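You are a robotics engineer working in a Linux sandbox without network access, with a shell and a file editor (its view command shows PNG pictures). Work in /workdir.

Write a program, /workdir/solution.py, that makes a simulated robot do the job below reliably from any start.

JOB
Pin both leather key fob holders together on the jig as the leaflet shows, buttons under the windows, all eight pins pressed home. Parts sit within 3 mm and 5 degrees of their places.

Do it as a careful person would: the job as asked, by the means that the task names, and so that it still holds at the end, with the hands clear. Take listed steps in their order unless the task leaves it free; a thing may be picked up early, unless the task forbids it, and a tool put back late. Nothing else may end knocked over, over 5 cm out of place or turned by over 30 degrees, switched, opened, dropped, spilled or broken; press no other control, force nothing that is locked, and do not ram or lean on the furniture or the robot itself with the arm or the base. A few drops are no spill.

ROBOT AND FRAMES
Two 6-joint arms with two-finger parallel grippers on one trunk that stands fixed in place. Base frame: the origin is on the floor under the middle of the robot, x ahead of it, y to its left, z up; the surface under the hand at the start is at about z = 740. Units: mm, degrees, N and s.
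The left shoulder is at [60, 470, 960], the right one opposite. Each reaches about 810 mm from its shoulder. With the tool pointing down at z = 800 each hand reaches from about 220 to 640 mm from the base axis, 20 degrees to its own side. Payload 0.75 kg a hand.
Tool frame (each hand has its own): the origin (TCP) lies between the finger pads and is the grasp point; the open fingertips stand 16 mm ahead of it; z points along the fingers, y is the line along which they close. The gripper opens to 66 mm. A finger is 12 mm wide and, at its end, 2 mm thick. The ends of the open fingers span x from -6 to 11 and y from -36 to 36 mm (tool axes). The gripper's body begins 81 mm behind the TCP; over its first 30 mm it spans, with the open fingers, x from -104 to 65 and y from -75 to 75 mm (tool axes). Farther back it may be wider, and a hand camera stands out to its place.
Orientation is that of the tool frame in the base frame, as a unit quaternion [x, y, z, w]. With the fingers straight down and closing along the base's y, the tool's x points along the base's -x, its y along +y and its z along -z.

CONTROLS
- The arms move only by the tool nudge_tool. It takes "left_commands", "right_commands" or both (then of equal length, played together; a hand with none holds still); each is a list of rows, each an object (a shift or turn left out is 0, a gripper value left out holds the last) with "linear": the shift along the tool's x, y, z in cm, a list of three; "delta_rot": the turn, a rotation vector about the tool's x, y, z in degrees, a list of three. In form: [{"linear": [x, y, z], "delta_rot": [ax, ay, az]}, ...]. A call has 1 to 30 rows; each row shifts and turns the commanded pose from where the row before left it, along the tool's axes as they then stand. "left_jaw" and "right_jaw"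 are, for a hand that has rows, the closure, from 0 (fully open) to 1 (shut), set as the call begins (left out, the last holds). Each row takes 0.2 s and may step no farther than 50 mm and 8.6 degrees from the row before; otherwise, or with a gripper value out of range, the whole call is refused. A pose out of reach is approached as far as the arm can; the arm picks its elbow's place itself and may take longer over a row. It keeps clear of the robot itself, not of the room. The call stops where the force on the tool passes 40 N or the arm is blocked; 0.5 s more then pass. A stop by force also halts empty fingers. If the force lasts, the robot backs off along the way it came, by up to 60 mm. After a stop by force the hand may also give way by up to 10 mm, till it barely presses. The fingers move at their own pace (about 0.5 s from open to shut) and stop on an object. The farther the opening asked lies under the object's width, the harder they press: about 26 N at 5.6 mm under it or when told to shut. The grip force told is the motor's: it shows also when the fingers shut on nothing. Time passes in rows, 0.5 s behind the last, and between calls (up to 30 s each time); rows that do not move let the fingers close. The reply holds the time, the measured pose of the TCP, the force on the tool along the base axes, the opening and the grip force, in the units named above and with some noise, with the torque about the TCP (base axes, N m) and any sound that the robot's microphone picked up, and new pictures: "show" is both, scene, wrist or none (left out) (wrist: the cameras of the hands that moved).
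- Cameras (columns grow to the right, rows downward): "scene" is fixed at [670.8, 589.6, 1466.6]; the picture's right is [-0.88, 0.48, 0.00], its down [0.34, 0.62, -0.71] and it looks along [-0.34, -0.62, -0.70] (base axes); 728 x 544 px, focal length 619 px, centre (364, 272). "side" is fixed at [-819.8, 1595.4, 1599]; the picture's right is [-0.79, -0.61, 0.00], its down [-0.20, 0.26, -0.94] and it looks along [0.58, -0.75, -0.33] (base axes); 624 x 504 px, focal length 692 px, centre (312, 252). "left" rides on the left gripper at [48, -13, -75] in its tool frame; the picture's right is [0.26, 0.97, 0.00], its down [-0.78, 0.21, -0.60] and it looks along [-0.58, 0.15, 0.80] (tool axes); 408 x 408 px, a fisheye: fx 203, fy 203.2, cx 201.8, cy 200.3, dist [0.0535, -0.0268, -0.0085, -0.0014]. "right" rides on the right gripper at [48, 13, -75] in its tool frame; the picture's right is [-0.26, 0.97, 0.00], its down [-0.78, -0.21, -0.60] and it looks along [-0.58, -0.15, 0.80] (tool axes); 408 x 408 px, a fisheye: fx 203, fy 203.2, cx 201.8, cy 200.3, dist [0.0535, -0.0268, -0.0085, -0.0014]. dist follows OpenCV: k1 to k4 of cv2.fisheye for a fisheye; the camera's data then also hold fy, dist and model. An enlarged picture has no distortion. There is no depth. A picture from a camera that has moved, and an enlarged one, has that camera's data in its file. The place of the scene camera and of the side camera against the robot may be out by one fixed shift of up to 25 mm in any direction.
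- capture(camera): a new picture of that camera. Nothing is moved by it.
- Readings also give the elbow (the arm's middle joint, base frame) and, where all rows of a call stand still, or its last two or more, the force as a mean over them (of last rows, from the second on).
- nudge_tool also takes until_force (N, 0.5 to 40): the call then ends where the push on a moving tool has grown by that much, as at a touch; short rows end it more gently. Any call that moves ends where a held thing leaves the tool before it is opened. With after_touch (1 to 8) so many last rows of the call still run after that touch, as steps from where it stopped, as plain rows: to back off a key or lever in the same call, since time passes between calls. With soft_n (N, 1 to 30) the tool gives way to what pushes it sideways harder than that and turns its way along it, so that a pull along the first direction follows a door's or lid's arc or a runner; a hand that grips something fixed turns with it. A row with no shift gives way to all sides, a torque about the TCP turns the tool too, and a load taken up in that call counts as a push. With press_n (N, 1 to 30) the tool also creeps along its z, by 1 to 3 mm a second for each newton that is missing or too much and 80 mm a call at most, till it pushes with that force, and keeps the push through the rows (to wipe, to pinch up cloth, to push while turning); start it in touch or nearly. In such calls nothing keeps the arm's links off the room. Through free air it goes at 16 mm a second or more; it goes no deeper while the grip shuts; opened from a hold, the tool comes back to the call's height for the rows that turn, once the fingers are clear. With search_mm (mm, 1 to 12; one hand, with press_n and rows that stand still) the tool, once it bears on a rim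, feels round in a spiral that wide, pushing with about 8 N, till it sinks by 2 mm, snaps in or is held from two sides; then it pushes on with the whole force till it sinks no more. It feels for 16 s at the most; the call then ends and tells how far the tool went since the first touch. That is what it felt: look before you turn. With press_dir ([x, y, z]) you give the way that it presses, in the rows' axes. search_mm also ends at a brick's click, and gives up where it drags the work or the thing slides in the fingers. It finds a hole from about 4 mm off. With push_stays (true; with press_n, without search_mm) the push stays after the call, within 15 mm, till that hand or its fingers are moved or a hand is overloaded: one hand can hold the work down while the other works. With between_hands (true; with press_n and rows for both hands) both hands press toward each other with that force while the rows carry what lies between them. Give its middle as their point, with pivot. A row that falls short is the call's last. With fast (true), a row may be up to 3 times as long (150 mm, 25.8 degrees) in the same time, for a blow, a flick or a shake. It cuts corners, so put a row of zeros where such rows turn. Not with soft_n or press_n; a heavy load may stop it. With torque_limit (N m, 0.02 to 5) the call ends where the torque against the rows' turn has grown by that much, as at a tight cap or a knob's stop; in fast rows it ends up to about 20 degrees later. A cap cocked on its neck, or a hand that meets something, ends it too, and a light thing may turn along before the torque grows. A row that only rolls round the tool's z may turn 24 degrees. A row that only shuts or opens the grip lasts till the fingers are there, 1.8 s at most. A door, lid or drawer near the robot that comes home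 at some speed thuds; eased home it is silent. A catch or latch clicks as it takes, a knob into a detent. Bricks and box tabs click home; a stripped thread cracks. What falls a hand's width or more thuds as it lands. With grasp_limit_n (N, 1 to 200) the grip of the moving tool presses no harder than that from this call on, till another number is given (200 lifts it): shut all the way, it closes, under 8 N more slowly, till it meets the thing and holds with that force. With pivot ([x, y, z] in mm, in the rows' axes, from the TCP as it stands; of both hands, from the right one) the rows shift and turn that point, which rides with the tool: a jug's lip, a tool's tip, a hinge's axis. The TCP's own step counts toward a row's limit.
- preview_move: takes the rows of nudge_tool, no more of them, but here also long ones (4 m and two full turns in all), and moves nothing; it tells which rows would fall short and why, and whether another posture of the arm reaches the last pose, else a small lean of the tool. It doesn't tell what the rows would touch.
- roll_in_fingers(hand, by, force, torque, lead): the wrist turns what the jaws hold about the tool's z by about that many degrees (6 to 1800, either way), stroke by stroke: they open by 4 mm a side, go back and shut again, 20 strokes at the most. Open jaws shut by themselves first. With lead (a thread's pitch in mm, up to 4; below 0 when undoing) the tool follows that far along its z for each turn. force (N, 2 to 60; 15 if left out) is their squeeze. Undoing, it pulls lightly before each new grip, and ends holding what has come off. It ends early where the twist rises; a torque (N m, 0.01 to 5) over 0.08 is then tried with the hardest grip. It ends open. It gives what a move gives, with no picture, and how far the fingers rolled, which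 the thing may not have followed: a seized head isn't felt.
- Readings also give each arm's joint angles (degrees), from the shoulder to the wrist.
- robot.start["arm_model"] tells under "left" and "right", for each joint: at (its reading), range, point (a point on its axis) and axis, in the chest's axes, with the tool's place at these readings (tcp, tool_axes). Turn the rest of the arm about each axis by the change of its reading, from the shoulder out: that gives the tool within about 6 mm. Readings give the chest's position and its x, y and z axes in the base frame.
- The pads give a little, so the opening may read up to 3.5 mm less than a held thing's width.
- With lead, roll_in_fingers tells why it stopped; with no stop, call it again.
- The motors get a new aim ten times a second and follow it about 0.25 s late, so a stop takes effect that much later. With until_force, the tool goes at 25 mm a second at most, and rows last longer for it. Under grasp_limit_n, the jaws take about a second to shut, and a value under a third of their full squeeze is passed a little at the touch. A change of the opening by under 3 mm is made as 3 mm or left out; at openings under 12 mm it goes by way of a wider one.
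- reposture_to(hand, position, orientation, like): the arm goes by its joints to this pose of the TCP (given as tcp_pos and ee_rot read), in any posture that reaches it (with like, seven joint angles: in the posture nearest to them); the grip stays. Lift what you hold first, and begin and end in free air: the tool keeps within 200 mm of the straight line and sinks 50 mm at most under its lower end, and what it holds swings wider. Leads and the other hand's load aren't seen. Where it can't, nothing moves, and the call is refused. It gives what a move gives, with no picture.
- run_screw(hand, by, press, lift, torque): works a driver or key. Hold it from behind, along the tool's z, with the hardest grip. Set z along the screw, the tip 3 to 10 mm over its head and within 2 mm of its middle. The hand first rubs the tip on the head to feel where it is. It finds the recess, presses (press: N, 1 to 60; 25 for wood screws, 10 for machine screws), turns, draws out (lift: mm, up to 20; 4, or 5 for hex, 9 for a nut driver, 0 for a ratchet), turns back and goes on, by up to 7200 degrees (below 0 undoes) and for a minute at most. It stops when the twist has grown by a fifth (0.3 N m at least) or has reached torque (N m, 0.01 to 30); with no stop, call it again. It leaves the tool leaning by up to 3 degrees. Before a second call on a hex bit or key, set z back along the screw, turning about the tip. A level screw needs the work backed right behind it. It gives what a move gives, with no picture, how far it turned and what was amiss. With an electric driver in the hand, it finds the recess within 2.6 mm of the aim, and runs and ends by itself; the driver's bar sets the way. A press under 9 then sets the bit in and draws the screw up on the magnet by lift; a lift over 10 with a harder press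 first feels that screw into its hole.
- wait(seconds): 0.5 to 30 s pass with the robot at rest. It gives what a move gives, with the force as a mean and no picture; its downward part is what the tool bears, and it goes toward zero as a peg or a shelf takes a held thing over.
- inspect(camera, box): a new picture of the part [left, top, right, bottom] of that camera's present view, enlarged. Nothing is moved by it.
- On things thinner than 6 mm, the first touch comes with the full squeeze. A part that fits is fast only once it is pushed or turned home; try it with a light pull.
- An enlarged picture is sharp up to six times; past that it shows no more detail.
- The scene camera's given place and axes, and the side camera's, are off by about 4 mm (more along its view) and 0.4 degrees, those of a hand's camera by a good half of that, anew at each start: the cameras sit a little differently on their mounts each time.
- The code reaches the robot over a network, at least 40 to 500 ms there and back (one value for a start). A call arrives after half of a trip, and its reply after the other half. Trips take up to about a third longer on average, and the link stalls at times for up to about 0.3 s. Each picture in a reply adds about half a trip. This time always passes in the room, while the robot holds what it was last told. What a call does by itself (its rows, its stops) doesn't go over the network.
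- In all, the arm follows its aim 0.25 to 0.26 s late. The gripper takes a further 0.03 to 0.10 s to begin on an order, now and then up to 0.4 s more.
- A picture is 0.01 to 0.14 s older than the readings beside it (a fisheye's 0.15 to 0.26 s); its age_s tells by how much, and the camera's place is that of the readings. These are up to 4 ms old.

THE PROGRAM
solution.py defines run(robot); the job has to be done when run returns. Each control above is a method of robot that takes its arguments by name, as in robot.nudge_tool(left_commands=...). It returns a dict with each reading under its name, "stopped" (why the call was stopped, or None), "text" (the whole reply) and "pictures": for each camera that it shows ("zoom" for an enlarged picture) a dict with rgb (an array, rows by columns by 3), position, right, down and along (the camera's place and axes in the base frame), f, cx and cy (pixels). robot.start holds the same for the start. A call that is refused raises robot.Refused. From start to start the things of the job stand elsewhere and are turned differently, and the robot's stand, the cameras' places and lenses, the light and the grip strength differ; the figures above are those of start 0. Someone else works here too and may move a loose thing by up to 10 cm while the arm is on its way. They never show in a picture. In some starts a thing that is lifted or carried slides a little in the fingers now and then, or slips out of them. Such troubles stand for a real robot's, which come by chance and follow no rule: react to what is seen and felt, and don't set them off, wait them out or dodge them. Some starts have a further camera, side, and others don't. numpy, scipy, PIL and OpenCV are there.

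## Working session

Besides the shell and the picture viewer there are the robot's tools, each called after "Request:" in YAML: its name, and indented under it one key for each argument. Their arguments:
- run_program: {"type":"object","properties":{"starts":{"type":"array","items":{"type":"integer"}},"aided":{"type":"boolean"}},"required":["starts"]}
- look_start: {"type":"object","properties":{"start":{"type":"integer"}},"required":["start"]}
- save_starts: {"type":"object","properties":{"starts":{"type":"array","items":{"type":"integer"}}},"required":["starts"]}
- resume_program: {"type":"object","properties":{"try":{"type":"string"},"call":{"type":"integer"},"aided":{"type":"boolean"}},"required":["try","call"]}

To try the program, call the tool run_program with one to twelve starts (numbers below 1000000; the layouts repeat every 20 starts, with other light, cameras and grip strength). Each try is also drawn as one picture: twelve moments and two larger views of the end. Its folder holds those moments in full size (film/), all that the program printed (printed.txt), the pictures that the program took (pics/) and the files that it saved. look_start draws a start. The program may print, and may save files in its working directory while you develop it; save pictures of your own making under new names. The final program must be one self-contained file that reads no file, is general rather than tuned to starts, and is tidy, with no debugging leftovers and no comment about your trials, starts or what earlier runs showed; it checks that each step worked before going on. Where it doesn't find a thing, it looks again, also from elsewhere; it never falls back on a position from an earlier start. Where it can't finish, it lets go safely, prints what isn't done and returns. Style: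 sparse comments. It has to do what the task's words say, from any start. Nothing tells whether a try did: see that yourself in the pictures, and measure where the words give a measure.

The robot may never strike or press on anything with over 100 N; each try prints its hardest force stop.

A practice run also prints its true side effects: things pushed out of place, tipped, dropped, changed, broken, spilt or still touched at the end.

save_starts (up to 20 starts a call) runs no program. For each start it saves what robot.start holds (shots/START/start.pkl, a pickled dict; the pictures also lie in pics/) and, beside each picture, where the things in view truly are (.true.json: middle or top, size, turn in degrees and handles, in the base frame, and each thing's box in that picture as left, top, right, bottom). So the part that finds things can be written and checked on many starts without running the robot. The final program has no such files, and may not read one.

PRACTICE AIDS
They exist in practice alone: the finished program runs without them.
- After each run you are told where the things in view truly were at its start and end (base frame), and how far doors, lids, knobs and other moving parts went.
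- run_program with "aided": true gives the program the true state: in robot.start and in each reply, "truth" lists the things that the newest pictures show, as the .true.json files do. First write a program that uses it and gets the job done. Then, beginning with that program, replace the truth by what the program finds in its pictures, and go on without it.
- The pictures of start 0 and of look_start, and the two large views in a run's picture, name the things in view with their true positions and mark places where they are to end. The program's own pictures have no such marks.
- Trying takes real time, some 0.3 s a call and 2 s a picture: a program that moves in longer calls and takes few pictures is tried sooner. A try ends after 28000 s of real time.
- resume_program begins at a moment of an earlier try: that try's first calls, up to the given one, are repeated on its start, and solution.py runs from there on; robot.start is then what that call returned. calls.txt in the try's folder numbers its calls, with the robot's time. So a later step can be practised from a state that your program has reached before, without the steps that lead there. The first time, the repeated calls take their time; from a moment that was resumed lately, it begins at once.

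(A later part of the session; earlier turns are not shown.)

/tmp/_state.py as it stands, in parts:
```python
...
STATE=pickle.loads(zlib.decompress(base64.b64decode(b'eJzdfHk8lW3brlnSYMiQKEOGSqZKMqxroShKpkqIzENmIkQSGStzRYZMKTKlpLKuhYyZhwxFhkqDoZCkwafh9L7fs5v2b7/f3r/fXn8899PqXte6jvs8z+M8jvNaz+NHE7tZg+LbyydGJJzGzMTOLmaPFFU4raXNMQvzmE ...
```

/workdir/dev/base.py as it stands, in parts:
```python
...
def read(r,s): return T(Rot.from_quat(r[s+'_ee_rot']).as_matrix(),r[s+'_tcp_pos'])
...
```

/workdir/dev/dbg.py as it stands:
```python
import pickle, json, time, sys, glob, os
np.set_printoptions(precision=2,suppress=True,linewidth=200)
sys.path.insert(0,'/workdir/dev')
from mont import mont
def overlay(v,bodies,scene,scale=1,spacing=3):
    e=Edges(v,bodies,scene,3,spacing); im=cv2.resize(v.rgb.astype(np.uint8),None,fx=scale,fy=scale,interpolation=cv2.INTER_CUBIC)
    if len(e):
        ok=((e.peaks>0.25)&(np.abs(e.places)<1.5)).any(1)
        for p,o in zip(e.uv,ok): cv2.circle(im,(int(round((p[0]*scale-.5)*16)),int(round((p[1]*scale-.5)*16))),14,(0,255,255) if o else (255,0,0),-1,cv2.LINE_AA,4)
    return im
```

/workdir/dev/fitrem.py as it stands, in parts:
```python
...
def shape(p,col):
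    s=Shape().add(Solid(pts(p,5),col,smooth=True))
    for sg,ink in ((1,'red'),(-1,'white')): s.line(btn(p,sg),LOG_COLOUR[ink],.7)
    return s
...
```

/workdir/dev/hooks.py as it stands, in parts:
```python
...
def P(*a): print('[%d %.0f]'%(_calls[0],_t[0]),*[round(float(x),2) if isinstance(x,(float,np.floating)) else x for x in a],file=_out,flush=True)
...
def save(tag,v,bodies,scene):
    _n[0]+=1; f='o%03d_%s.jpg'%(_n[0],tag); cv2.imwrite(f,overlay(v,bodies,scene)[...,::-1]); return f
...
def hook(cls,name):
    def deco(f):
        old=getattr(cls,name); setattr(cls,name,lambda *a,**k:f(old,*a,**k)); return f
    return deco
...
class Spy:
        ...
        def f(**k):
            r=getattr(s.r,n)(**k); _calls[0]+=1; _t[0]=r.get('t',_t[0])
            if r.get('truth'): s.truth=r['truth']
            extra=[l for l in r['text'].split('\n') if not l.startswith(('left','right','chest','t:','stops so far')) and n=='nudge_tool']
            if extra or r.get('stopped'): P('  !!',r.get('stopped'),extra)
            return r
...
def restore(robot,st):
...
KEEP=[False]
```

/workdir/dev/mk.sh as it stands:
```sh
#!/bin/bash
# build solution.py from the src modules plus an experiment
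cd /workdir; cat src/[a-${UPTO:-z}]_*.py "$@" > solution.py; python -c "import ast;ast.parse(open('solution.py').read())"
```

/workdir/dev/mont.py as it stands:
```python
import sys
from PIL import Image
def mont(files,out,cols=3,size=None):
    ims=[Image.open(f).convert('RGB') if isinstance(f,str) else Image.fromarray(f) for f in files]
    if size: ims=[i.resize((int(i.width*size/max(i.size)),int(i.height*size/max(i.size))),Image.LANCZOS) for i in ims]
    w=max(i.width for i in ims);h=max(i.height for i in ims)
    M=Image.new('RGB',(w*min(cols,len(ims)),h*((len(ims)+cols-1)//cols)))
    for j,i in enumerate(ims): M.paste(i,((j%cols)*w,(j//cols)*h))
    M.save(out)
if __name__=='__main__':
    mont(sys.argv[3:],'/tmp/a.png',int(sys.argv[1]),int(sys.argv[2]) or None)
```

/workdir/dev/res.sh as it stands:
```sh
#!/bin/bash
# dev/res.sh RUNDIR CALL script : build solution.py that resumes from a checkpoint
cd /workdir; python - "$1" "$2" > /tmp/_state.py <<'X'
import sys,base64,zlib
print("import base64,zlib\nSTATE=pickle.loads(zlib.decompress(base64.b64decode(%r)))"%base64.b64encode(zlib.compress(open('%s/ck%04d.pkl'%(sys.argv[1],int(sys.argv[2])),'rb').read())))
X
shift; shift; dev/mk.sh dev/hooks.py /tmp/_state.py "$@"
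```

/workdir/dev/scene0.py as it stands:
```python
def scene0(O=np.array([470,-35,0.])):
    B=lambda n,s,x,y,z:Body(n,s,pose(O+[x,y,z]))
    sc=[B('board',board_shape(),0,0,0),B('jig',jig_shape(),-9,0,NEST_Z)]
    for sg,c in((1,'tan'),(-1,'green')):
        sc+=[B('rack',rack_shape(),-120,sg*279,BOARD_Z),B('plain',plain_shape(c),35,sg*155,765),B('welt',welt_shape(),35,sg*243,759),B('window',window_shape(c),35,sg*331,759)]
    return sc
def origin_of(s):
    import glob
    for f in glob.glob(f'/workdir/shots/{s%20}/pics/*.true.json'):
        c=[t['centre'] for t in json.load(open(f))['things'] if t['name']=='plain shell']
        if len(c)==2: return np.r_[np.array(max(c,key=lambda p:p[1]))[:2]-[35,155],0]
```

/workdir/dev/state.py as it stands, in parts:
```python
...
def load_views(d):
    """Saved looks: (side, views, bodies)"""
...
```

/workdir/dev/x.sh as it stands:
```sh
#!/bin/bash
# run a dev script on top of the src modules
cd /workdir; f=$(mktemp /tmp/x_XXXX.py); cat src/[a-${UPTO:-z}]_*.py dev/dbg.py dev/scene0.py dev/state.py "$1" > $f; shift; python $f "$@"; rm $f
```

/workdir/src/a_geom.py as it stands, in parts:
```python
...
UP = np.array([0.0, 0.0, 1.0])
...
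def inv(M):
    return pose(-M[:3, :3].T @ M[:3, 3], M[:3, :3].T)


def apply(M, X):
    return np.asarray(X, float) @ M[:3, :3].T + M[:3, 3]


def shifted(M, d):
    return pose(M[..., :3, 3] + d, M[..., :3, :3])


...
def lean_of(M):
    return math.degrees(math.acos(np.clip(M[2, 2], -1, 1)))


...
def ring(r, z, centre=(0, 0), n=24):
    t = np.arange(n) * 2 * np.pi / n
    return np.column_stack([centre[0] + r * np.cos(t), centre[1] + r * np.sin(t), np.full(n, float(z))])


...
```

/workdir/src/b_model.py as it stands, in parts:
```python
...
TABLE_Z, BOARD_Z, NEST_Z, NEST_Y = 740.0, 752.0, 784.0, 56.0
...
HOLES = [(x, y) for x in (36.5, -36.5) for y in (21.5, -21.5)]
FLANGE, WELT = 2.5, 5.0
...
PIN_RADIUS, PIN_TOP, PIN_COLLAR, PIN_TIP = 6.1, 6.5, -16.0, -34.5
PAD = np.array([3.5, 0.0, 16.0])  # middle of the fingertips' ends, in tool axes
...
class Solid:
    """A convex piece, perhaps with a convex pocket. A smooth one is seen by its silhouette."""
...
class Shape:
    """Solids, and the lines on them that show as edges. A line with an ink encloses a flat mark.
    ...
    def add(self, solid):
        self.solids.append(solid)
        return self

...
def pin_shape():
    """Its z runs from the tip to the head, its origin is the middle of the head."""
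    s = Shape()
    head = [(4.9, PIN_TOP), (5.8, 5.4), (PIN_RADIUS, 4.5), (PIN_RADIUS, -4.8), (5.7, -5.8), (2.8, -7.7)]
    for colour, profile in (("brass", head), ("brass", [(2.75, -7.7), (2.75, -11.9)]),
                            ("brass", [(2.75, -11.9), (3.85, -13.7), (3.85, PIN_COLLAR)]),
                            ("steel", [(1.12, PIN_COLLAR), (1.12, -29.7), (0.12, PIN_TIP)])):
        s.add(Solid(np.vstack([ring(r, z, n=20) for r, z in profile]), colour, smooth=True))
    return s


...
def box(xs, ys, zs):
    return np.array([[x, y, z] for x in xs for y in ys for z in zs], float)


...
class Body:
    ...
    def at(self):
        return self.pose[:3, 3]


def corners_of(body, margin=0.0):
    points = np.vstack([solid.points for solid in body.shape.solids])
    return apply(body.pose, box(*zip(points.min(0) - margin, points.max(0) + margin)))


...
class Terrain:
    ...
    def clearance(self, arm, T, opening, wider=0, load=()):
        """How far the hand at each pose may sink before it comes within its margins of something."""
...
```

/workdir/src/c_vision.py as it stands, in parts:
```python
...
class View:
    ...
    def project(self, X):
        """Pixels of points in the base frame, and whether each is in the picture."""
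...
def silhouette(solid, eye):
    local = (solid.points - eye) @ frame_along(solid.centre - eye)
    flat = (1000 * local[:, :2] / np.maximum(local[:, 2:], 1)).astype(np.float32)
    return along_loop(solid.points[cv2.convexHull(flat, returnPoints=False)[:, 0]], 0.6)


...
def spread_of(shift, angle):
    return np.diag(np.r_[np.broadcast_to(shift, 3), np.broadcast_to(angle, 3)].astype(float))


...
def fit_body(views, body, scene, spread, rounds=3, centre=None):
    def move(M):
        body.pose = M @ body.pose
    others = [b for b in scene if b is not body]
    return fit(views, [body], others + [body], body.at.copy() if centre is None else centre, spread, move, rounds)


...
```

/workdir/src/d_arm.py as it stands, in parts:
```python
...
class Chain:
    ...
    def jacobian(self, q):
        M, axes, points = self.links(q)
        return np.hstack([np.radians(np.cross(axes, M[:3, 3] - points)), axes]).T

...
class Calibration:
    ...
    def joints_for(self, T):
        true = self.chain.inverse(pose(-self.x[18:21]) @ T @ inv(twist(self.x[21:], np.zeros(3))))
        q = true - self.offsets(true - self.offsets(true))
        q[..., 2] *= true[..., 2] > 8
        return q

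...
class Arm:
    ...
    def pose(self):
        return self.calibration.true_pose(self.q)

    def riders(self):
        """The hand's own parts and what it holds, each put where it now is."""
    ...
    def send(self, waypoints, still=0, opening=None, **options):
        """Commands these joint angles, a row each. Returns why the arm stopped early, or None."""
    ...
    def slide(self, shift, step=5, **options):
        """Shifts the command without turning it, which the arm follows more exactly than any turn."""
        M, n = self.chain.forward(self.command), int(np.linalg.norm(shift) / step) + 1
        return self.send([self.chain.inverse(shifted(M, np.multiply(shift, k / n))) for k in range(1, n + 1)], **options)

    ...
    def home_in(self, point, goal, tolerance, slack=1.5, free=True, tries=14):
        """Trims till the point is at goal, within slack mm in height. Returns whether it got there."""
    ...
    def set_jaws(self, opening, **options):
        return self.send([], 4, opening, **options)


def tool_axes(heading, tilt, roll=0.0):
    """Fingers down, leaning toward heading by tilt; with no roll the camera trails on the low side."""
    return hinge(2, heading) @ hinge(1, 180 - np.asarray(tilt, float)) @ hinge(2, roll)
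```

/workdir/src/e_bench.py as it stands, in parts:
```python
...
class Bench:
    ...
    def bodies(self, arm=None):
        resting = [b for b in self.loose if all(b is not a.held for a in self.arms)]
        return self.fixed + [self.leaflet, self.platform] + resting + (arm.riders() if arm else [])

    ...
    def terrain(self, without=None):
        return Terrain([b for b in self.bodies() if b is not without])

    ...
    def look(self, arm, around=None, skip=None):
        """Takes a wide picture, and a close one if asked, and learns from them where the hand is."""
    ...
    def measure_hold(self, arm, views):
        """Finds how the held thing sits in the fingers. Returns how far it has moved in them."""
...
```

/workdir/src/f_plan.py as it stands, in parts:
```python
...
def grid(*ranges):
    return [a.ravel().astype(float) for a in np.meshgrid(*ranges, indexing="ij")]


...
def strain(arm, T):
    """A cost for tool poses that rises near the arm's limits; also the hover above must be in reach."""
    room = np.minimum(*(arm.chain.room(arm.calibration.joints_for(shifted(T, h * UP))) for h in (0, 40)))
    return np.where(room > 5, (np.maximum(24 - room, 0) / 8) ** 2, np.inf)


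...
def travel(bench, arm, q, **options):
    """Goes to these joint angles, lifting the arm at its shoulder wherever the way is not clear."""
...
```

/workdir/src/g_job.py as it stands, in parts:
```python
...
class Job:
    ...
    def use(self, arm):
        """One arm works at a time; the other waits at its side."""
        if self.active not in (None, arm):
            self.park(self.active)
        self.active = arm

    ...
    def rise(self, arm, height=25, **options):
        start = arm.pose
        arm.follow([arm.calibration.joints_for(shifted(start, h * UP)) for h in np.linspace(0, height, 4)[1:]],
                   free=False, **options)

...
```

View /tmp/a.png

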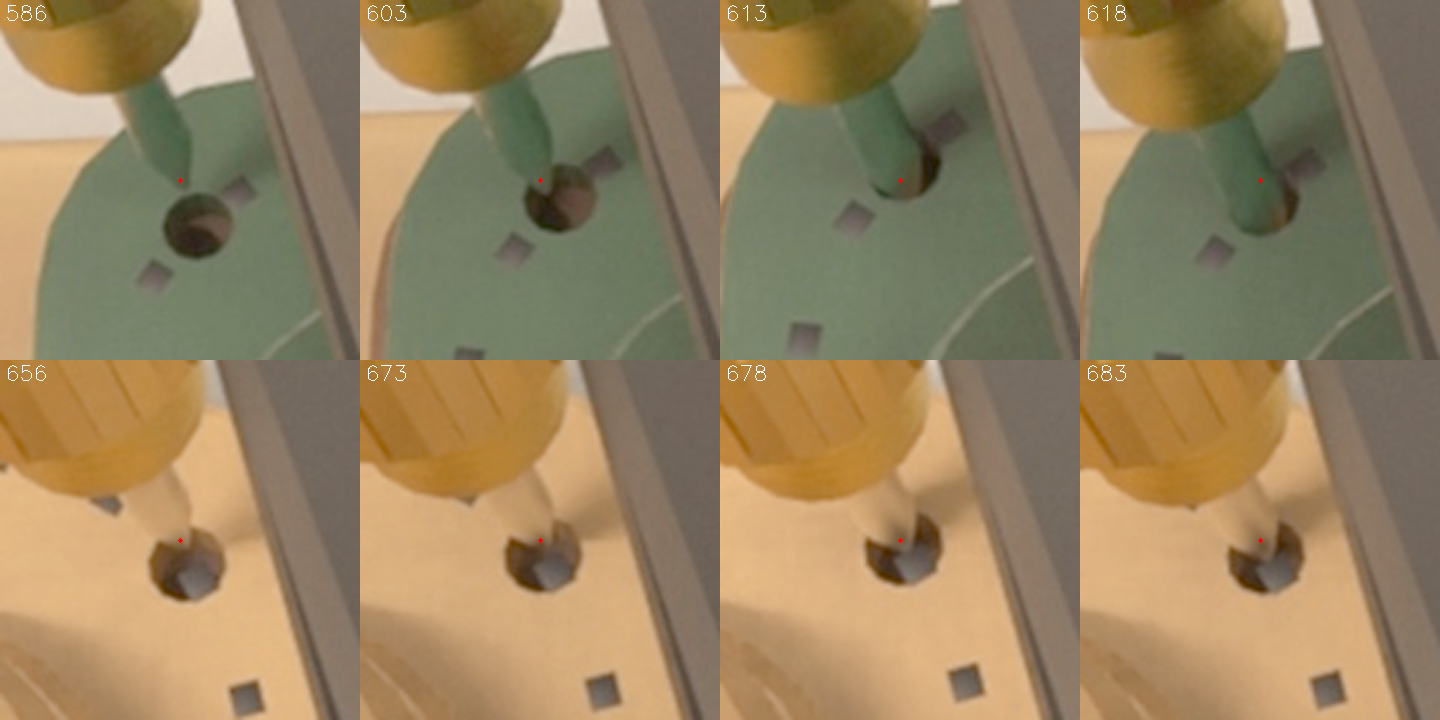

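```bash
cd /workdir; cat > dev/e_pin2.py <<'X'
TIP=np.array([0,0,PIN_TIP])
def run(robot):
    job=restore(robot,STATE); b=job.bench; KEEP[0]=True
    try:
        arm=job.active; pin=arm.held; arm.riders()
        homes=[(s,b.parts['window shell',s].pose@pose([hx,hy,FLANGE-PIN_COLLAR])) for hx,hy in HOLES for s in (1,-1)]
        side,home=min(homes,key=lambda h:math.dist(h[1][:2,3],pin.at[:2])); shell=b.parts['window shell',side]; mouth=apply(home,[0,0,PIN_COLLAR])
        def see():
            views=b.look(arm,lambda:np.vstack([corners_of(arm.riders()[-1],3),apply(home,box((-12,12),(-12,12),[PIN_COLLAR]))]))
            b.measure_hold(arm,views)
            P('  seen',apply(arm.pose@arm.hold,TIP)-mouth,'lean',lean_of(arm.pose@arm.hold))
        f0=arm.force
        st=arm.send([],3,press_n=8,search_mm=2,press_dir=(arm.read[:3,:3].T@-UP).round(3).tolist())
        P('DOWN',apply(arm.pose@arm.hold,TIP)-mouth,'dF',arm.force-f0,st); P(arm.reply['text'])
        see()
        arm.command=arm.q.copy()
        arm.set_jaws(20); arm.riders(); arm.held=None
        job.rise(arm,20)
        views=b.look(arm,corners_of(pin,6),pin)
        P(save('result',views[1],[pin,shell],b.bodies(arm)))
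    except Exception: P(traceback.format_exc())
X
dev/res.sh runs/027_start1 673 dev/e_pin2.py; sed -n '1,3p;560,566p' runs/027_start1/calls.txt | cut -c1-150; wc -l runs/027_start1/calls.txt
```

```text
1 3.5 s nudge_tool
2 6.8 s nudge_tool
3 7.0 s capture
560 802.4 s wait
561 802.6 s capture
562 803.0 s inspect
563 810.9 s nudge_tool
564 812.0 s nudge_tool
565 813.3 s wait
566 813.5 s capture
695 runs/027_start1/calls.txt
```

Request:
resume_program:
  try: "runs/027_start1"
  call: 673
  aided: true

```text
start 1: the program ran to its end; ended at 979 s after 9 calls; force stops 0; side effects: none; picture: runs/028_start1/film.png
truly, at the start (base frame, mm): plain shell middle [505.0, 120.0, 763.0], turned 0.0 degrees; car remote middle [407.0, 118.0, 761.0], turned 128.0 degrees; ring welt middle [488.0, 208.0, 761.0], turned 0.0 degrees; window shell middle [505.0, 296.0, 765.0], turned 0.0 degrees; plain shell middle [505.0, -190.0, 763.0], turned 0.0 degrees; car remote middle [370.0, -185.0, 761.0], turned 0.0 degrees; ring welt middle [489.0, -278.0, 761.0], turned 0.0 degrees; window shell middle [505.0, -366.0, 765.0], turned 0.0 degrees; stitching pin middle [325.0, -29.0, 758.0], turned 43.0 degrees; stitching pin middle [295.0, -31.0, 746.0], turned 76.0 degrees; stitching pin middle [377.0, 297.0, 758.0], turned -39.0 degrees; stitching pin middle [321.0, 257.0, 758.0], turned -34.0 degrees; stitching pin middle [350.0, -106.0, 758.0], turned 59.0 degrees; stitching pin middle [347.0, -221.0, 758.0], turned 72.0 degrees; stitching pin middle [377.0, -224.0, 758.0], turned 66.0 degrees; stitching pin middle [295.0, -311.0, 750.0], turned -36.0 degrees
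truly, at the end (base frame, mm): plain shell middle [461.0, 22.0, 783.0], turned 1.0 degrees; car remote middle [461.0, 22.0, 791.0], turned 1.0 degrees; ring welt middle [444.0, 23.0, 790.0], turned 1.0 degrees; window shell middle [461.0, 22.0, 798.0], turned 2.0 degrees; plain shell middle [461.0, -90.0, 783.0], turned 0.0 degrees; car remote middle [460.0, -90.0, 791.0], turned -1.0 degrees; ring welt middle [444.0, -90.0, 790.0], turned -1.0 degrees; window shell middle [461.0, -90.0, 798.0], turned 0.0 degrees; stitching pin middle [325.0, -29.0, 758.0], turned 43.0 degrees; stitching pin middle [295.0, -31.0, 746.0], turned 76.0 degrees; stitching pin middle [377.0, 297.0, 758.0], turned -39.0 degrees; stitching pin middle [321.0, 257.0, 758.0], turned -34.0 degrees; stitching pin middle [498.0, -69.0, 801.0], turned -152.0 degrees; stitching pin middle [347.0, -220.0, 758.0], turned 70.0 degrees; stitching pin middle [421.0, -55.0, 776.0], turned 131.0 degrees; stitching pin middle [294.0, -310.0, 750.0], turned -40.0 degrees
```

```bash
cd /workdir; cut -c1-250 runs/028_start1/dbg.txt | grep -v "  reg"; cd runs/028_start1;  python ../../dev/mont.py 2 480 o*hold.jpg o*result.jpg
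```

```text
[674 972]   !! None ['the right tool went since the first touch: [-3.5, -0.6, -4.8]']
[674 972] DOWN [-1.16  0.32 -5.21] dF [0.27 1.21 8.58] None
[674 972] t: 971.5
left_tcp_pos: [335.3, 470.2, 1011.7]
left_ee_rot: [0.706, -0.702, 0.073, -0.061]
left_ft_force: [-0.3, -0.5, 0.1]
left_mean force: [-0.01, 0.0, 0.0]
left_torque: [-0.01, -0.01, 0.0]
left_finger_gap: 55.4
left_gripper_force: 0.1
left_joint angles: [-0.9, -22.1, 0.0, 122.2, 1.3, 69.0, 89.0]
left_elbow: [2.0, 468.9, 1260.0]
right_tcp_pos: [497.7, -19.7, 827.5]
right_ee_rot: [0.889, 0.124, 0.435, -0.069]
right_ft_force: [-0.1, 1.3, 8.8]
right_mean force: [0.17, -0.09, 8.68]
right_torque: [-0.02, -0.15, -0.11]
right_finger_gap: 10.5
right_gripper_force: 33.4
right_joint angles: [54.7, 45.3, 0.0, 81.4, -76.7, 29.9, -79.0]
right_elbow: [207.1, -261.9, 1129.0]
right joints allow a turn about the tool's z of: [250.0, -90.0]
the right tool went since the first touch: [-3.5, -0.6, -4.8]
chest position: [-0.2, -0.1, 960.1]
chest axes: [[1.0, 0.0, 0.0002], [0.0, 1.0, 0.0], [-0.0002, 0.0, 1.0]]
[677 973]   hold moved [ 2.76 -0.26 -0.85  0.12  1.5  -0.01] 0.69/75 gap 10.5 o002_hold.jpg
[677 973]   seen [ 0.6   1.1  -2.38] lean 4.37
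[678 976]   jaws 20 20.4 0.0
[682 978] o004_result.jpg
```

View /tmp/a.png

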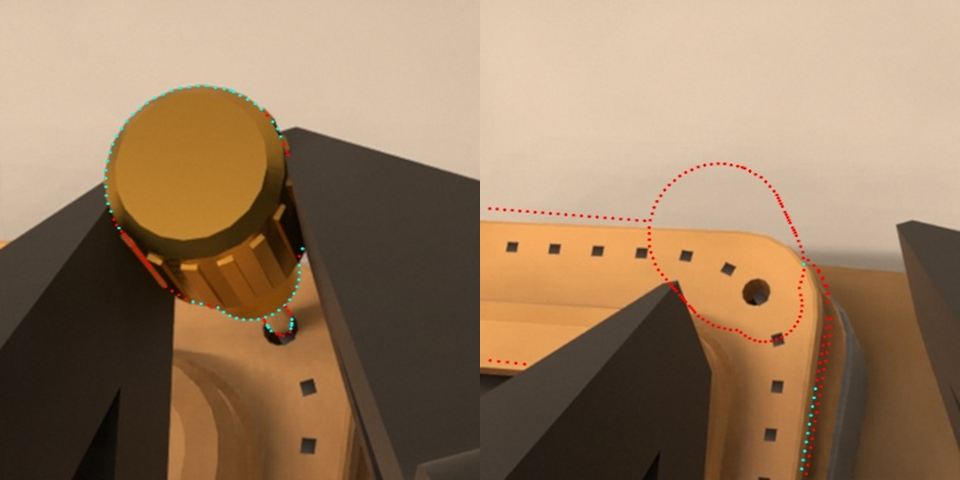

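```bash
cd /workdir; cat > /tmp/t2.py <<'X'
L=load_views('runs/027_start1'); out=[]
for r,vs,sc in L:
    if r['call'] in (581,651,572):
        v=vs[1]; pins=[b for b in sc if b.kind=='pin']; pin=min(pins,key=lambda b:math.dist(b.at,v.pose[:3,3]))
        im=(255*(v.rgb/255)**0.7).astype(np.uint8); c0=v.project(apply(pin.pose,[0,0,-8]))[0].astype(int); S=2.6; o=c0-[90,130]
        im=cv2.warpAffine(im,np.array([[S,0,-o[0]*S+S/2-.5],[0,S,-o[1]*S+S/2-.5]]),(480,680),flags=cv2.INTER_CUBIC)
        for s in pin.shape.solids:
            pts=silhouette(s,apply(inv(pin.pose),v.pose[:3,3]))[0]
            for p in v.project(apply(pin.pose,pts))[0]: cv2.circle(im,tuple(((p-o)*S).astype(int)),1,(0,255,255),-1)
        for p in v.project(apply(pin.pose,ring(4.9,6.5)))[0]: cv2.circle(im,tuple(((p-o)*S).astype(int)),1,(255,0,0),-1)
        out.append(im); print(v.focal[0]/math.dist(pin.at,v.pose[:3,3])*S)
cv2.imwrite('/tmp/a.png',np.hstack(out)[...,::-1])
X
dev/x.sh /tmp/t2.py
```

```text
31.21907476111874
25.170911138449714
27.380370208300107
```

View /tmp/a.png

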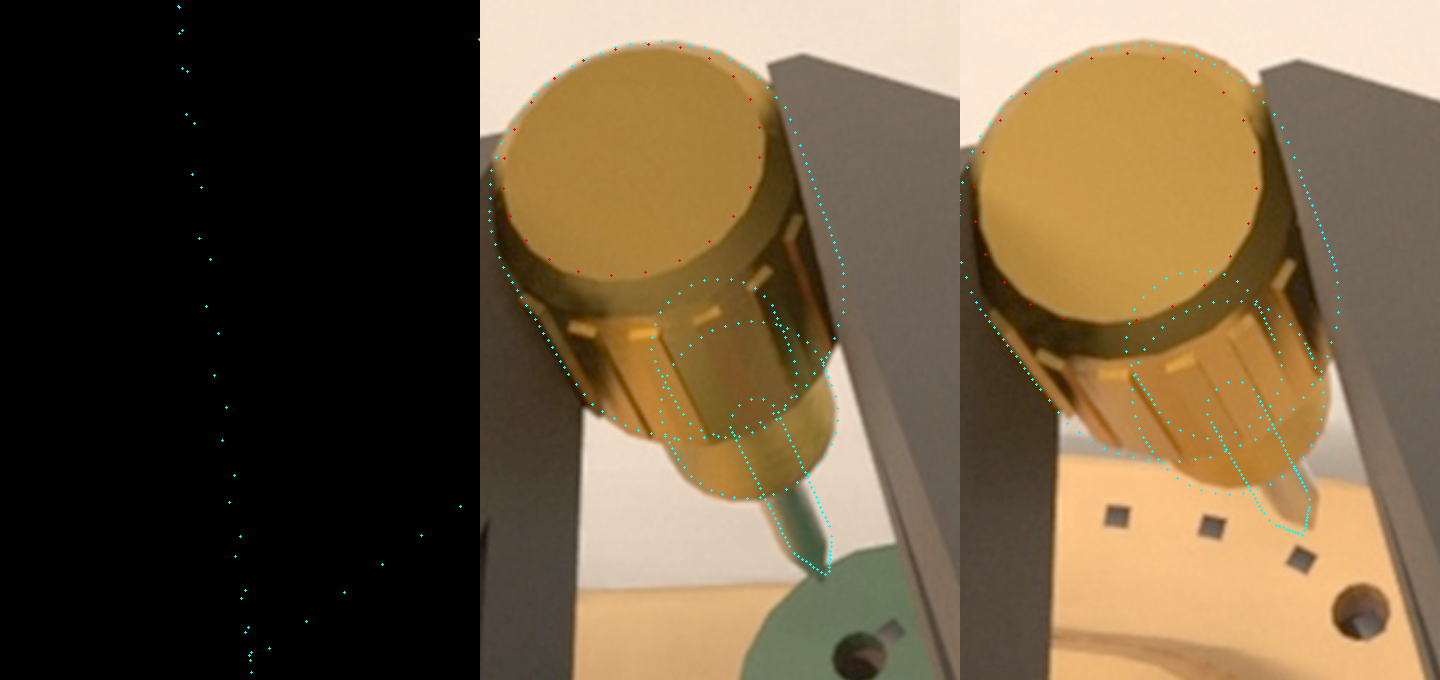

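```bash
cd /workdir; cat > /tmp/t2.py <<'X'
np.set_printoptions(precision=2,suppress=True,linewidth=200)
L=load_views('runs/027_start1')
def shape(top,r2,z2,rc=3.85):
    s = Shape()
    head = [(top, PIN_TOP), (r2, z2), (PIN_RADIUS, 4.5), (PIN_RADIUS, -4.8), (5.7, -5.8), (2.8, -7.7)]
    for colour, profile in (("brass", head), ("brass", [(2.75, -7.7), (2.75, -11.9)]),
                            ("brass", [(2.75, -11.9), (rc, -13.7), (rc, PIN_COLLAR)]),
                            ("steel", [(1.12, PIN_COLLAR), (1.12, -29.7), (0.12, PIN_TIP)])):
        s.add(Solid(np.vstack([ring(r, z, n=20) for r, z in profile]), colour, smooth=True))
    return s
for a in [(4.9,5.8,5.4),(5.15,6.0,5.4),(5.15,6.0,5.6),(5.2,6.05,5.5,3.9),(5.2,6.05,5.5,3.8)]:
    line=str(a)
    h0={}
    for r,vs,sc in L:
        if r['call'] in (581,586,603,651,656,673):
            pin=sc[-1]; T=r['T']; k=r['call']>640; h0.setdefault(k,inv(T)@pin.pose); old=pin.pose
            pin.shape=shape(*a); pin.pose=T@h0[k]; p0=pin.pose
            for _ in range(5): f=fit_body(vs[1:],pin,sc,np.kron(np.eye(2),T[:3,:3])@spread_of([1.5,.5,1.5],[1.5,3,1.5]),3,apply(T,PAD))
            line+=' %s %.2f'%(apply(pin.pose,[0,0,PIN_TIP])-apply(p0,[0,0,PIN_TIP]),f.share); pin.pose=old
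    print(line)
X
dev/x.sh /tmp/t2.py
```

```text
(4.9, 5.8, 5.4) [-0.66  0.21  1.62] 0.81 [-0.71  0.17  1.79] 0.70 [-0.66  0.3   1.81] 0.68 [ 0.3  -0.35  0.76] 0.57 [ 0.29 -0.29  0.53] 0.58 [ 0.23 -0.25  0.88] 0.62
(5.15, 6.0, 5.4) [-0.31  0.35  0.8 ] 0.86 [-0.35  0.34  0.99] 0.69 [-0.29  0.46  0.89] 0.64 [ 0.62 -0.16 -0.33] 0.59 [ 0.6  -0.1  -0.56] 0.63 [ 0.55 -0.07 -0.29] 0.62
(5.15, 6.0, 5.6) [-0.08  0.46  0.25] 0.83 [-0.14  0.45  0.51] 0.67 [-0.07  0.52  0.47] 0.69 [ 0.74 -0.02 -0.75] 0.58 [ 0.74  0.03 -0.83] 0.65 [ 0.68  0.05 -0.59] 0.62
(5.2, 6.05, 5.5, 3.9) [0.03 0.48 0.36] 0.79 [-0.03  0.45  0.53] 0.66 [0.03 0.55 0.46] 0.66 [ 0.87 -0.01 -0.73] 0.61 [ 0.86  0.03 -0.77] 0.64 [ 0.81  0.09 -0.64] 0.62
(5.2, 6.05, 5.5, 3.8) [-0.21  0.41  0.15] 0.82 [-0.27  0.38  0.41] 0.65 [-0.22  0.57  0.31] 0.63 [ 0.68 -0.09 -0.99] 0.63 [ 0.66 -0.09 -1.1 ] 0.65 [ 0.57 -0.04 -0.97] 0.67
```

```bash
cd /workdir; sed -i 's/head = \[(4.9, PIN_TOP), (5.8, 5.4),/head = [(5.15, PIN_TOP), (6, 5.5),/' src/b_model.py
cat >> dev/hooks.py <<'X'
_wl=open('wrench.txt','w')
@hook(Arm,'send')
def _(old,self,way,*a,**k):
    r=old(self,way,*a,**k); W=np.r_[self.force,np.array(self.reply[self.side+'_torque'])*1000]
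    J=self.chain.jacobian(self.q); tau=(J[:3].T@W[:3]*180/np.pi+J[3:].T@W[3:])/1000
    print(_calls[0],self.sign,*np.r_[self.q,self.command,W,tau].round(3),file=_wl,flush=True); return r
X
cat > dev/e_stiff.py <<'X'
def run(robot):
    job=restore(robot,STATE); b=job.bench
    try:
        arm=job.active; rng=np.random.default_rng(0)
        for head,tilt,roll in ((0,50,180),(70,30,180)):
            R=tool_axes(head,tilt,roll); at=apply(b.board.pose,[-30,-290,BOARD_Z+5*math.sin(math.radians(tilt))])
            T=pose(at-R@PAD,R)
            travel(b,arm,arm.calibration.joints_for(shifted(T,15*UP)),opening=0)
            b.look(arm); arm.home_in(PAD,at+1*UP,1); P('START')
            for k in range(6): arm.slide([-3*math.cos(math.radians(head)),-3*math.sin(math.radians(head)),-6],still=3); P(apply(arm.pose,PAD)-at,arm.force)
            for d in ([5,0,0],[0,5,0],[-10,0,0],[0,-10,0],[5,5,0]): arm.slide(d,still=3); P(apply(arm.pose,PAD)-at,arm.force)
            for k in range(7): arm.slide([3*math.cos(math.radians(head)),3*math.sin(math.radians(head)),6],still=3); P(apply(arm.pose,PAD)-at,arm.force)
            job.rise(arm,40)
    except Exception: P(traceback.format_exc())
X
dev/res.sh runs/027_start1 630 dev/e_stiff.py
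```

```text
(no output)
```

Request:
resume_program:
  try: "runs/027_start1"
  call: 630
  aided: true

```text
start 1: the program ran to its end; ended at 904 s after 5 calls; force stops 1, the hardest at 45 N; side effects: none; picture: runs/029_start1/film.png
truly, at the start (base frame, mm): plain shell middle [505.0, 120.0, 763.0], turned 0.0 degrees; car remote middle [407.0, 118.0, 761.0], turned 128.0 degrees; ring welt middle [488.0, 208.0, 761.0], turned 0.0 degrees; window shell middle [505.0, 296.0, 765.0], turned 0.0 degrees; plain shell middle [505.0, -190.0, 763.0], turned 0.0 degrees; car remote middle [370.0, -185.0, 761.0], turned 0.0 degrees; ring welt middle [489.0, -278.0, 761.0], turned 0.0 degrees; window shell middle [505.0, -366.0, 765.0], turned 0.0 degrees; stitching pin middle [325.0, -29.0, 758.0], turned 43.0 degrees; stitching pin middle [295.0, -31.0, 746.0], turned 76.0 degrees; stitching pin middle [377.0, 297.0, 758.0], turned -39.0 degrees; stitching pin middle [321.0, 257.0, 758.0], turned -34.0 degrees; stitching pin middle [350.0, -106.0, 758.0], turned 59.0 degrees; stitching pin middle [347.0, -221.0, 758.0], turned 72.0 degrees; stitching pin middle [377.0, -224.0, 758.0], turned 66.0 degrees; stitching pin middle [295.0, -311.0, 750.0], turned -36.0 degrees
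truly, at the end (base frame, mm): plain shell middle [461.0, 21.0, 783.0], turned 0.0 degrees; car remote middle [461.0, 22.0, 791.0], turned 1.0 degrees; ring welt middle [445.0, 22.0, 790.0], turned 0.0 degrees; window shell middle [461.0, 21.0, 798.0], turned 2.0 degrees; plain shell middle [461.0, -90.0, 783.0], turned 0.0 degrees; car remote middle [461.0, -90.0, 791.0], turned -1.0 degrees; ring welt middle [444.0, -90.0, 790.0], turned -1.0 degrees; window shell middle [461.0, -90.0, 798.0], turned 0.0 degrees; stitching pin middle [325.0, -29.0, 758.0], turned 43.0 degrees; stitching pin middle [295.0, -31.0, 746.0], turned 76.0 degrees; stitching pin middle [377.0, 297.0, 758.0], turned -39.0 degrees; stitching pin middle [321.0, 257.0, 758.0], turned -34.0 degrees; stitching pin middle [498.0, -69.0, 801.0], turned -156.0 degrees; stitching pin middle [347.0, -221.0, 758.0], turned 72.0 degrees; stitching pin middle [377.0, -224.0, 758.0], turned 66.0 degrees; stitching pin middle [295.0, -310.0, 750.0], turned -40.0 degrees
```

```bash
cd /workdir; cut -c1-150 runs/029_start1/dbg.txt | head -30; python - <<'X'
import numpy as np, matplotlib; matplotlib.use('Agg'); import matplotlib.pyplot as plt
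D=np.loadtxt('runs/029_start1/wrench.txt'); f,ax=plt.subplots(2,3,figsize=(13,7))
for j,a in enumerate(ax.flat):
    e=D[:,8+j]-D[:,2+j]; t=D[:,20+j]; a.scatter(e,t,c=D[:,0],s=12); a.grid(); a.set_title('%d slope %.2f'%(j+1,np.polyfit(e,t,1)[0]))
plt.savefig('/tmp/a.png',dpi=80)
X
```

```text
[633 900]   reg right [ 1.27  0.1   0.49 -0.01 -0.14 -0.01] 0.85/217 o001_reg.jpg
[635 904]   !! stopped in row 4 (right hand): the force on the tool passed its limit at 45 N (the readings are from after the stop); the commanded pos
[635 904] Traceback (most recent call last):
  File "solution.py", line 1606, in run
    b.look(arm); arm.home_in(PAD,at+1*UP,1); P('START')
                 ~~~~~~~~~~~^^^^^^^^^^^^^^^
  File "solution.py", line 1487, in <lambda>
    old=getattr(cls,name); setattr(cls,name,lambda *a,**k:f(old,*a,**k)); return f
                                                          ~^^^^^^^^^^^^
  File "solution.py", line 1538, in _
    m=apply(self.pose,point)-goal; n=_calls[0]; f=self.force; r=old(self,point,goal,*a,**k); P('  home_in',a,m,'->',apply(self.pose,point)-goal,_calls
                                                                ~~~^^^^^^^^^^^^^^^^^^^^^^^^
  File "solution.py", line 993, in home_in
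    raise Trouble(f"the {self.side} hand met something")
<run_path>.Trouble: the right hand met something
Traceback (most recent call last):
  File "<stdin>", line 1, in <module>
ModuleNotFoundError: No module named 'matplotlib'
```

```bash
cd /workdir; cut -c1-300 runs/029_start1/joints.txt; cut -c1-400 runs/029_start1/dbg.txt | sed -n 2p; cat dev/plot.py
```

```text
631 r 21 dc [-20.47 -12.08  45.83 -43.25   3.82  46.19] dq [-19.88 -13.98  45.61 -42.14   3.42  45.71] lag [ 0.38 -0.58 -0.42  0.34 -0.2   0.07] q [  33.   39.  128. -135.   41.  -12.] sag [-0.12  0.34 -0.05  0.02 -0.13 -0.06] play [0.11 0.8  0.4  0.19 0.22 0.24] p [ -66.84 -251.3   -50.73]
creep [-0.03  0.1  -0.   -0.08  0.01  0.07]
634 r 5 dc [-0.36  2.35 -0.07 -2.12  1.61  2.39] dq [-0.27  1.38  0.12 -2.22  1.09  1.91] lag [ 0.44 -1.45 -0.24  0.17 -0.71 -0.34] q [  33.   40.  128. -138.   42.  -10.] sag [ 0.18  0.22 -0.05  0.13 -0.02  0.21] play [0.1  0.81 0.4  0.19 0.22 0.24] p [-0.84 -0.45 -6.26]
635 r 3 dc [ 0.48 -1.48 -0.05 -0.9  -0.3   0.27] dq [ 0.04 -0.03  0.18 -1.07  0.41  0.61] lag [0. 0. 0. 0. 0. 0.] q [  33.   40.  128. -139.   43.   -9.] sag [ 0.3  -0.38  0.04  0.03 -0.37 -0.04] play [0.12 0.82 0.4  0.18 0.24 0.24] p [-0.03  1.76  1.03]
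[635 904]   !! stopped in row 4 (right hand): the force on the tool passed its limit at 45 N (the readings are from after the stop); the commanded pose is now the measured one ['stopped in row 4 (right hand): the force on the tool passed its limit at 45 N (the readings are from after the stop); the commanded pose is now the measured one']
import numpy as np, cv2
def plot(series,out='/tmp/a.png',w=1500,h=150):
    """series: list of (title,[arrays])"""
    cols=[(255,0,0),(0,0,255),(0,150,0),(0,0,0)]; ims=[]
    for title,arrs in series:
        im=np.full((h,w,3),255,np.uint8); lo=min(np.min(a) for a in arrs); hi=max(np.max(a) for a in arrs)+1e-9
        for a,c in zip(arrs,cols):
            p=np.column_stack([np.arange(len(a))*(w-10)/len(a)+5,h-5-(np.asarray(a)-lo)/(hi-lo)*(h-10)]).astype(np.int32)
            cv2.polylines(im,[p],False,c,1,cv2.LINE_AA)
        cv2.putText(im,'%s [%.2f %.2f]'%(title,lo,hi),(5,12),0,0.45,(0,0,0)); im[-1]=0; ims.append(im)
    cv2.imwrite(out,np.vstack(ims))
```

View /workdir/runs/029_start1/film/11_904s.png

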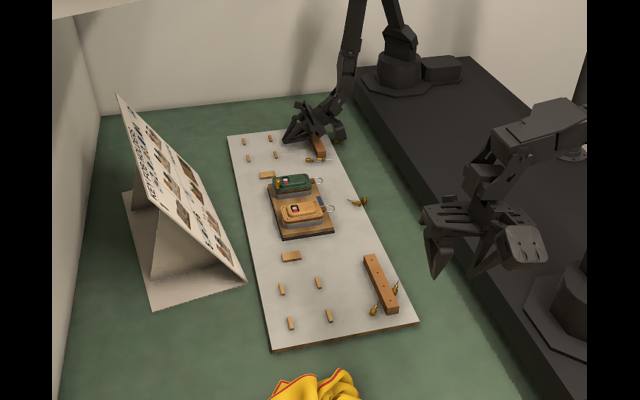

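```bash
cd /workdir; cat runs/029_start1/wrench.txt | cut -d' ' -f1,15-; cat > dev/e_stiff.py <<'X'
def run(robot):
    job=restore(robot,STATE); b=job.bench
    try:
        arm=job.active; ter=b.terrain()
        for head,tilt,roll in ((10,35,180),(80,30,180)):
            R=tool_axes(head,tilt,roll); at=apply(b.board.pose,[0,-200,BOARD_Z+5*math.sin(math.radians(tilt))])
            T=pose(at-R@PAD,R); P('clear',ter.clearance(arm,T[None],0),ter.clearance(arm,T[None],0,2),strain(arm,T[None]))
            if ter.clearance(arm,T[None],0)[0]<-2.5: continue
            travel(b,arm,arm.calibration.joints_for(shifted(T,15*UP)),opening=0)
            b.look(arm); arm.home_in(PAD,at+1*UP,1); P('START')
            d=np.array([-1.2*math.cos(math.radians(head)),-1.2*math.sin(math.radians(head)),-4])
            n=0
            for k in range(9):
                arm.slide(d,still=3); n+=1; P(apply(arm.pose,PAD)-at,arm.force)
                if arm.force[2]>18: break
            for e in ([4,0,0],[0,4,0],[-8,0,0],[0,-8,0],[4,4,0]): arm.slide(e,still=3); P(apply(arm.pose,PAD)-at,arm.force)
            for k in range(n+1): arm.slide(-d,still=3); P(apply(arm.pose,PAD)-at,arm.force)
            job.rise(arm,40)
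    except Exception: P(traceback.format_exc())
X
dev/res.sh runs/027_start1 630 dev/e_stiff.py
```

```text
631 -0.6 0.2 0.7 -10.0 10.0 -20.0 0.136 -0.19 0.038 -0.008 0.022 0.004
634 -6.1 -3.0 27.6 200.0 3970.0 360.0 0.044 -6.274 0.743 0.13 -0.297 -0.203
635 -1.4 0.8 6.7 20.0 900.0 10.0 0.501 -1.732 -0.238 -0.111 -0.041 -0.012
```

Request:
resume_program:
  try: "runs/027_start1"
  call: 630
  aided: true

```text
start 1: the program ran to its end; ended at 960 s after 37 calls; force stops 0; side effects: none; picture: runs/030_start1/film.png
truly, at the start (base frame, mm): plain shell middle [505.0, 120.0, 763.0], turned 0.0 degrees; car remote middle [407.0, 118.0, 761.0], turned 128.0 degrees; ring welt middle [488.0, 208.0, 761.0], turned 0.0 degrees; window shell middle [505.0, 296.0, 765.0], turned 0.0 degrees; plain shell middle [505.0, -190.0, 763.0], turned 0.0 degrees; car remote middle [370.0, -185.0, 761.0], turned 0.0 degrees; ring welt middle [489.0, -278.0, 761.0], turned 0.0 degrees; window shell middle [505.0, -366.0, 765.0], turned 0.0 degrees; stitching pin middle [325.0, -29.0, 758.0], turned 43.0 degrees; stitching pin middle [295.0, -31.0, 746.0], turned 76.0 degrees; stitching pin middle [377.0, 297.0, 758.0], turned -39.0 degrees; stitching pin middle [321.0, 257.0, 758.0], turned -34.0 degrees; stitching pin middle [350.0, -106.0, 758.0], turned 59.0 degrees; stitching pin middle [347.0, -221.0, 758.0], turned 72.0 degrees; stitching pin middle [377.0, -224.0, 758.0], turned 66.0 degrees; stitching pin middle [295.0, -311.0, 750.0], turned -36.0 degrees
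truly, at the end (base frame, mm): plain shell middle [462.0, 21.0, 783.0], turned 0.0 degrees; car remote middle [461.0, 22.0, 791.0], turned 1.0 degrees; ring welt middle [445.0, 22.0, 790.0], turned 0.0 degrees; window shell middle [462.0, 22.0, 798.0], turned 2.0 degrees; plain shell middle [462.0, -90.0, 783.0], turned 0.0 degrees; car remote middle [461.0, -90.0, 791.0], turned -1.0 degrees; ring welt middle [444.0, -90.0, 790.0], turned 0.0 degrees; window shell middle [461.0, -90.0, 798.0], turned 0.0 degrees; stitching pin middle [326.0, -29.0, 758.0], turned 43.0 degrees; stitching pin middle [295.0, -31.0, 746.0], turned 76.0 degrees; stitching pin middle [377.0, 298.0, 758.0], turned -39.0 degrees; stitching pin middle [321.0, 257.0, 758.0], turned -34.0 degrees; stitching pin middle [498.0, -69.0, 801.0], turned -156.0 degrees; stitching pin middle [347.0, -220.0, 758.0], turned 72.0 degrees; stitching pin middle [377.0, -223.0, 758.0], turned 66.0 degrees; stitching pin middle [295.0, -310.0, 750.0], turned -41.0 degrees
```

```bash
cd /workdir; cut -c1-150 runs/030_start1/dbg.txt | head -32; cat > dev/scat.py <<'X'
import numpy as np, cv2
def scatter(panels,cols=3,w=420,h=300,out='/tmp/a.png'):
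    ims=[]
    for t,x,y in panels:
        im=np.full((h,w,3),255,np.uint8); f=lambda v,n:((v-v.min())/(np.ptp(v)+1e-9)*(n-30)+15).astype(int)
        for k,(a,b) in enumerate(zip(f(x,w),f(y,h))): cv2.circle(im,(a,h-b),3,(int(255*k/len(x)),0,int(255-255*k/len(x))),-1)
        cv2.putText(im,'%s x[%.2f %.2f] y[%.2f %.2f]'%(t,x.min(),x.max(),y.min(),y.max()),(5,12),0,0.42,(0,0,0)); im[-1]=0; im[:,-1]=0; ims.append(im)
    while len(ims)%cols: ims.append(ims[0]*0)
    cv2.imwrite(out,np.vstack([np.hstack(ims[k:k+cols]) for k in range(0,len(ims),cols)]))
X
python - <<'X'
import sys; sys.path.insert(0,'dev'); from scat import *
D=np.loadtxt('runs/030_start1/wrench.txt')
scatter([('%d k %.2f'%(j+1,np.polyfit(D[:,8+j]-D[:,2+j],D[:,20+j],1)[0]),D[:,8+j]-D[:,2+j],D[:,20+j]) for j in range(6)])
X
```

```text
[630 0] clear [-0.6] [-0.6] [2.79]
[633 899]   reg right [ 0.67 -0.42  0.01 -0.05 -0.09 -0.08] 0.78/334 o001_reg.jpg
[635 903]   home_in (1,) [-0.87  0.8  14.65] -> [-0.17  0.29  0.29] 2 calls True dF [-2.07 -1.07  0.74]
[635 903] START
[636 904] [0.82 1.14 1.03] [-6.89 -4.29  9.86]
[637 906] [1.56 1.77 0.89] [-9.51 -5.49 15.61]
[638 908] [2.65 2.31 0.82] [-11.33  -6.61  20.5 ]
[639 909] [2.81 2.45 0.75] [-15.71  -8.65  22.9 ]
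[640 910] [4.29 3.38 0.66] [-15.5   -9.71  22.62]
[641 912] [4.44 3.43 0.91] [-2.77 -3.57 14.84]
[642 914] [4.16 3.44 1.05] [5.04 3.48 9.37]
[643 916] [4.13 3.45 0.93] [-1.3  -1.6  12.52]
[644 917] [4.13 3.48 0.92] [-0.81 -0.75 10.67]
[645 919] [4.13 3.6  0.81] [2.48 1.28 5.42]
[646 920] [3.23 3.08 1.07] [2.5  1.8  2.76]
[647 922] [2.21 2.47 0.83] [1.32 1.26 0.34]
[648 923] clear [-0.6] [-0.6] [0.]
[652 935]   reg right [-0.07 -0.58 -0.1  -0.07 -0.03  0.11] 0.73/256 o002_reg.jpg
[654 939]   home_in (1,) [-1.41  3.2  14.65] -> [-0.12 -0.18  0.32] 2 calls True dF [ 0.52 -0.02  0.26]
[654 939] START
[655 941] [ 0.22 -0.07  0.93] [-7.56 -3.73  9.82]
[656 942] [0.84 0.   0.83] [-10.51  -5.97  16.96]
[657 944] [0.97 0.05 0.81] [-13.17  -7.2   22.33]
[658 945] [1.98 0.69 0.69] [-18.95  -9.61  26.5 ]
[659 947] [3.96 1.32 0.79] [-18.69 -10.65  26.92]
[660 948] [4.01 1.36 0.91] [-7.62 -6.09 21.81]
[661 950] [3.86 1.52 1.03] [ 1.18  1.05 14.73]
[662 952] [4.11 1.58 0.89] [-9.75 -4.47 19.84]
[663 954] [4.02 1.55 0.89] [-7.4  -2.63 15.73]
[664 955] [3.85 1.63 0.98] [-1.1  -0.24  9.4 ]
[665 957] [3.84 1.59 0.99] [-0.4   0.72  5.56]
[666 958] [3.41 1.14 1.07] [2.84 1.3  1.31]
```

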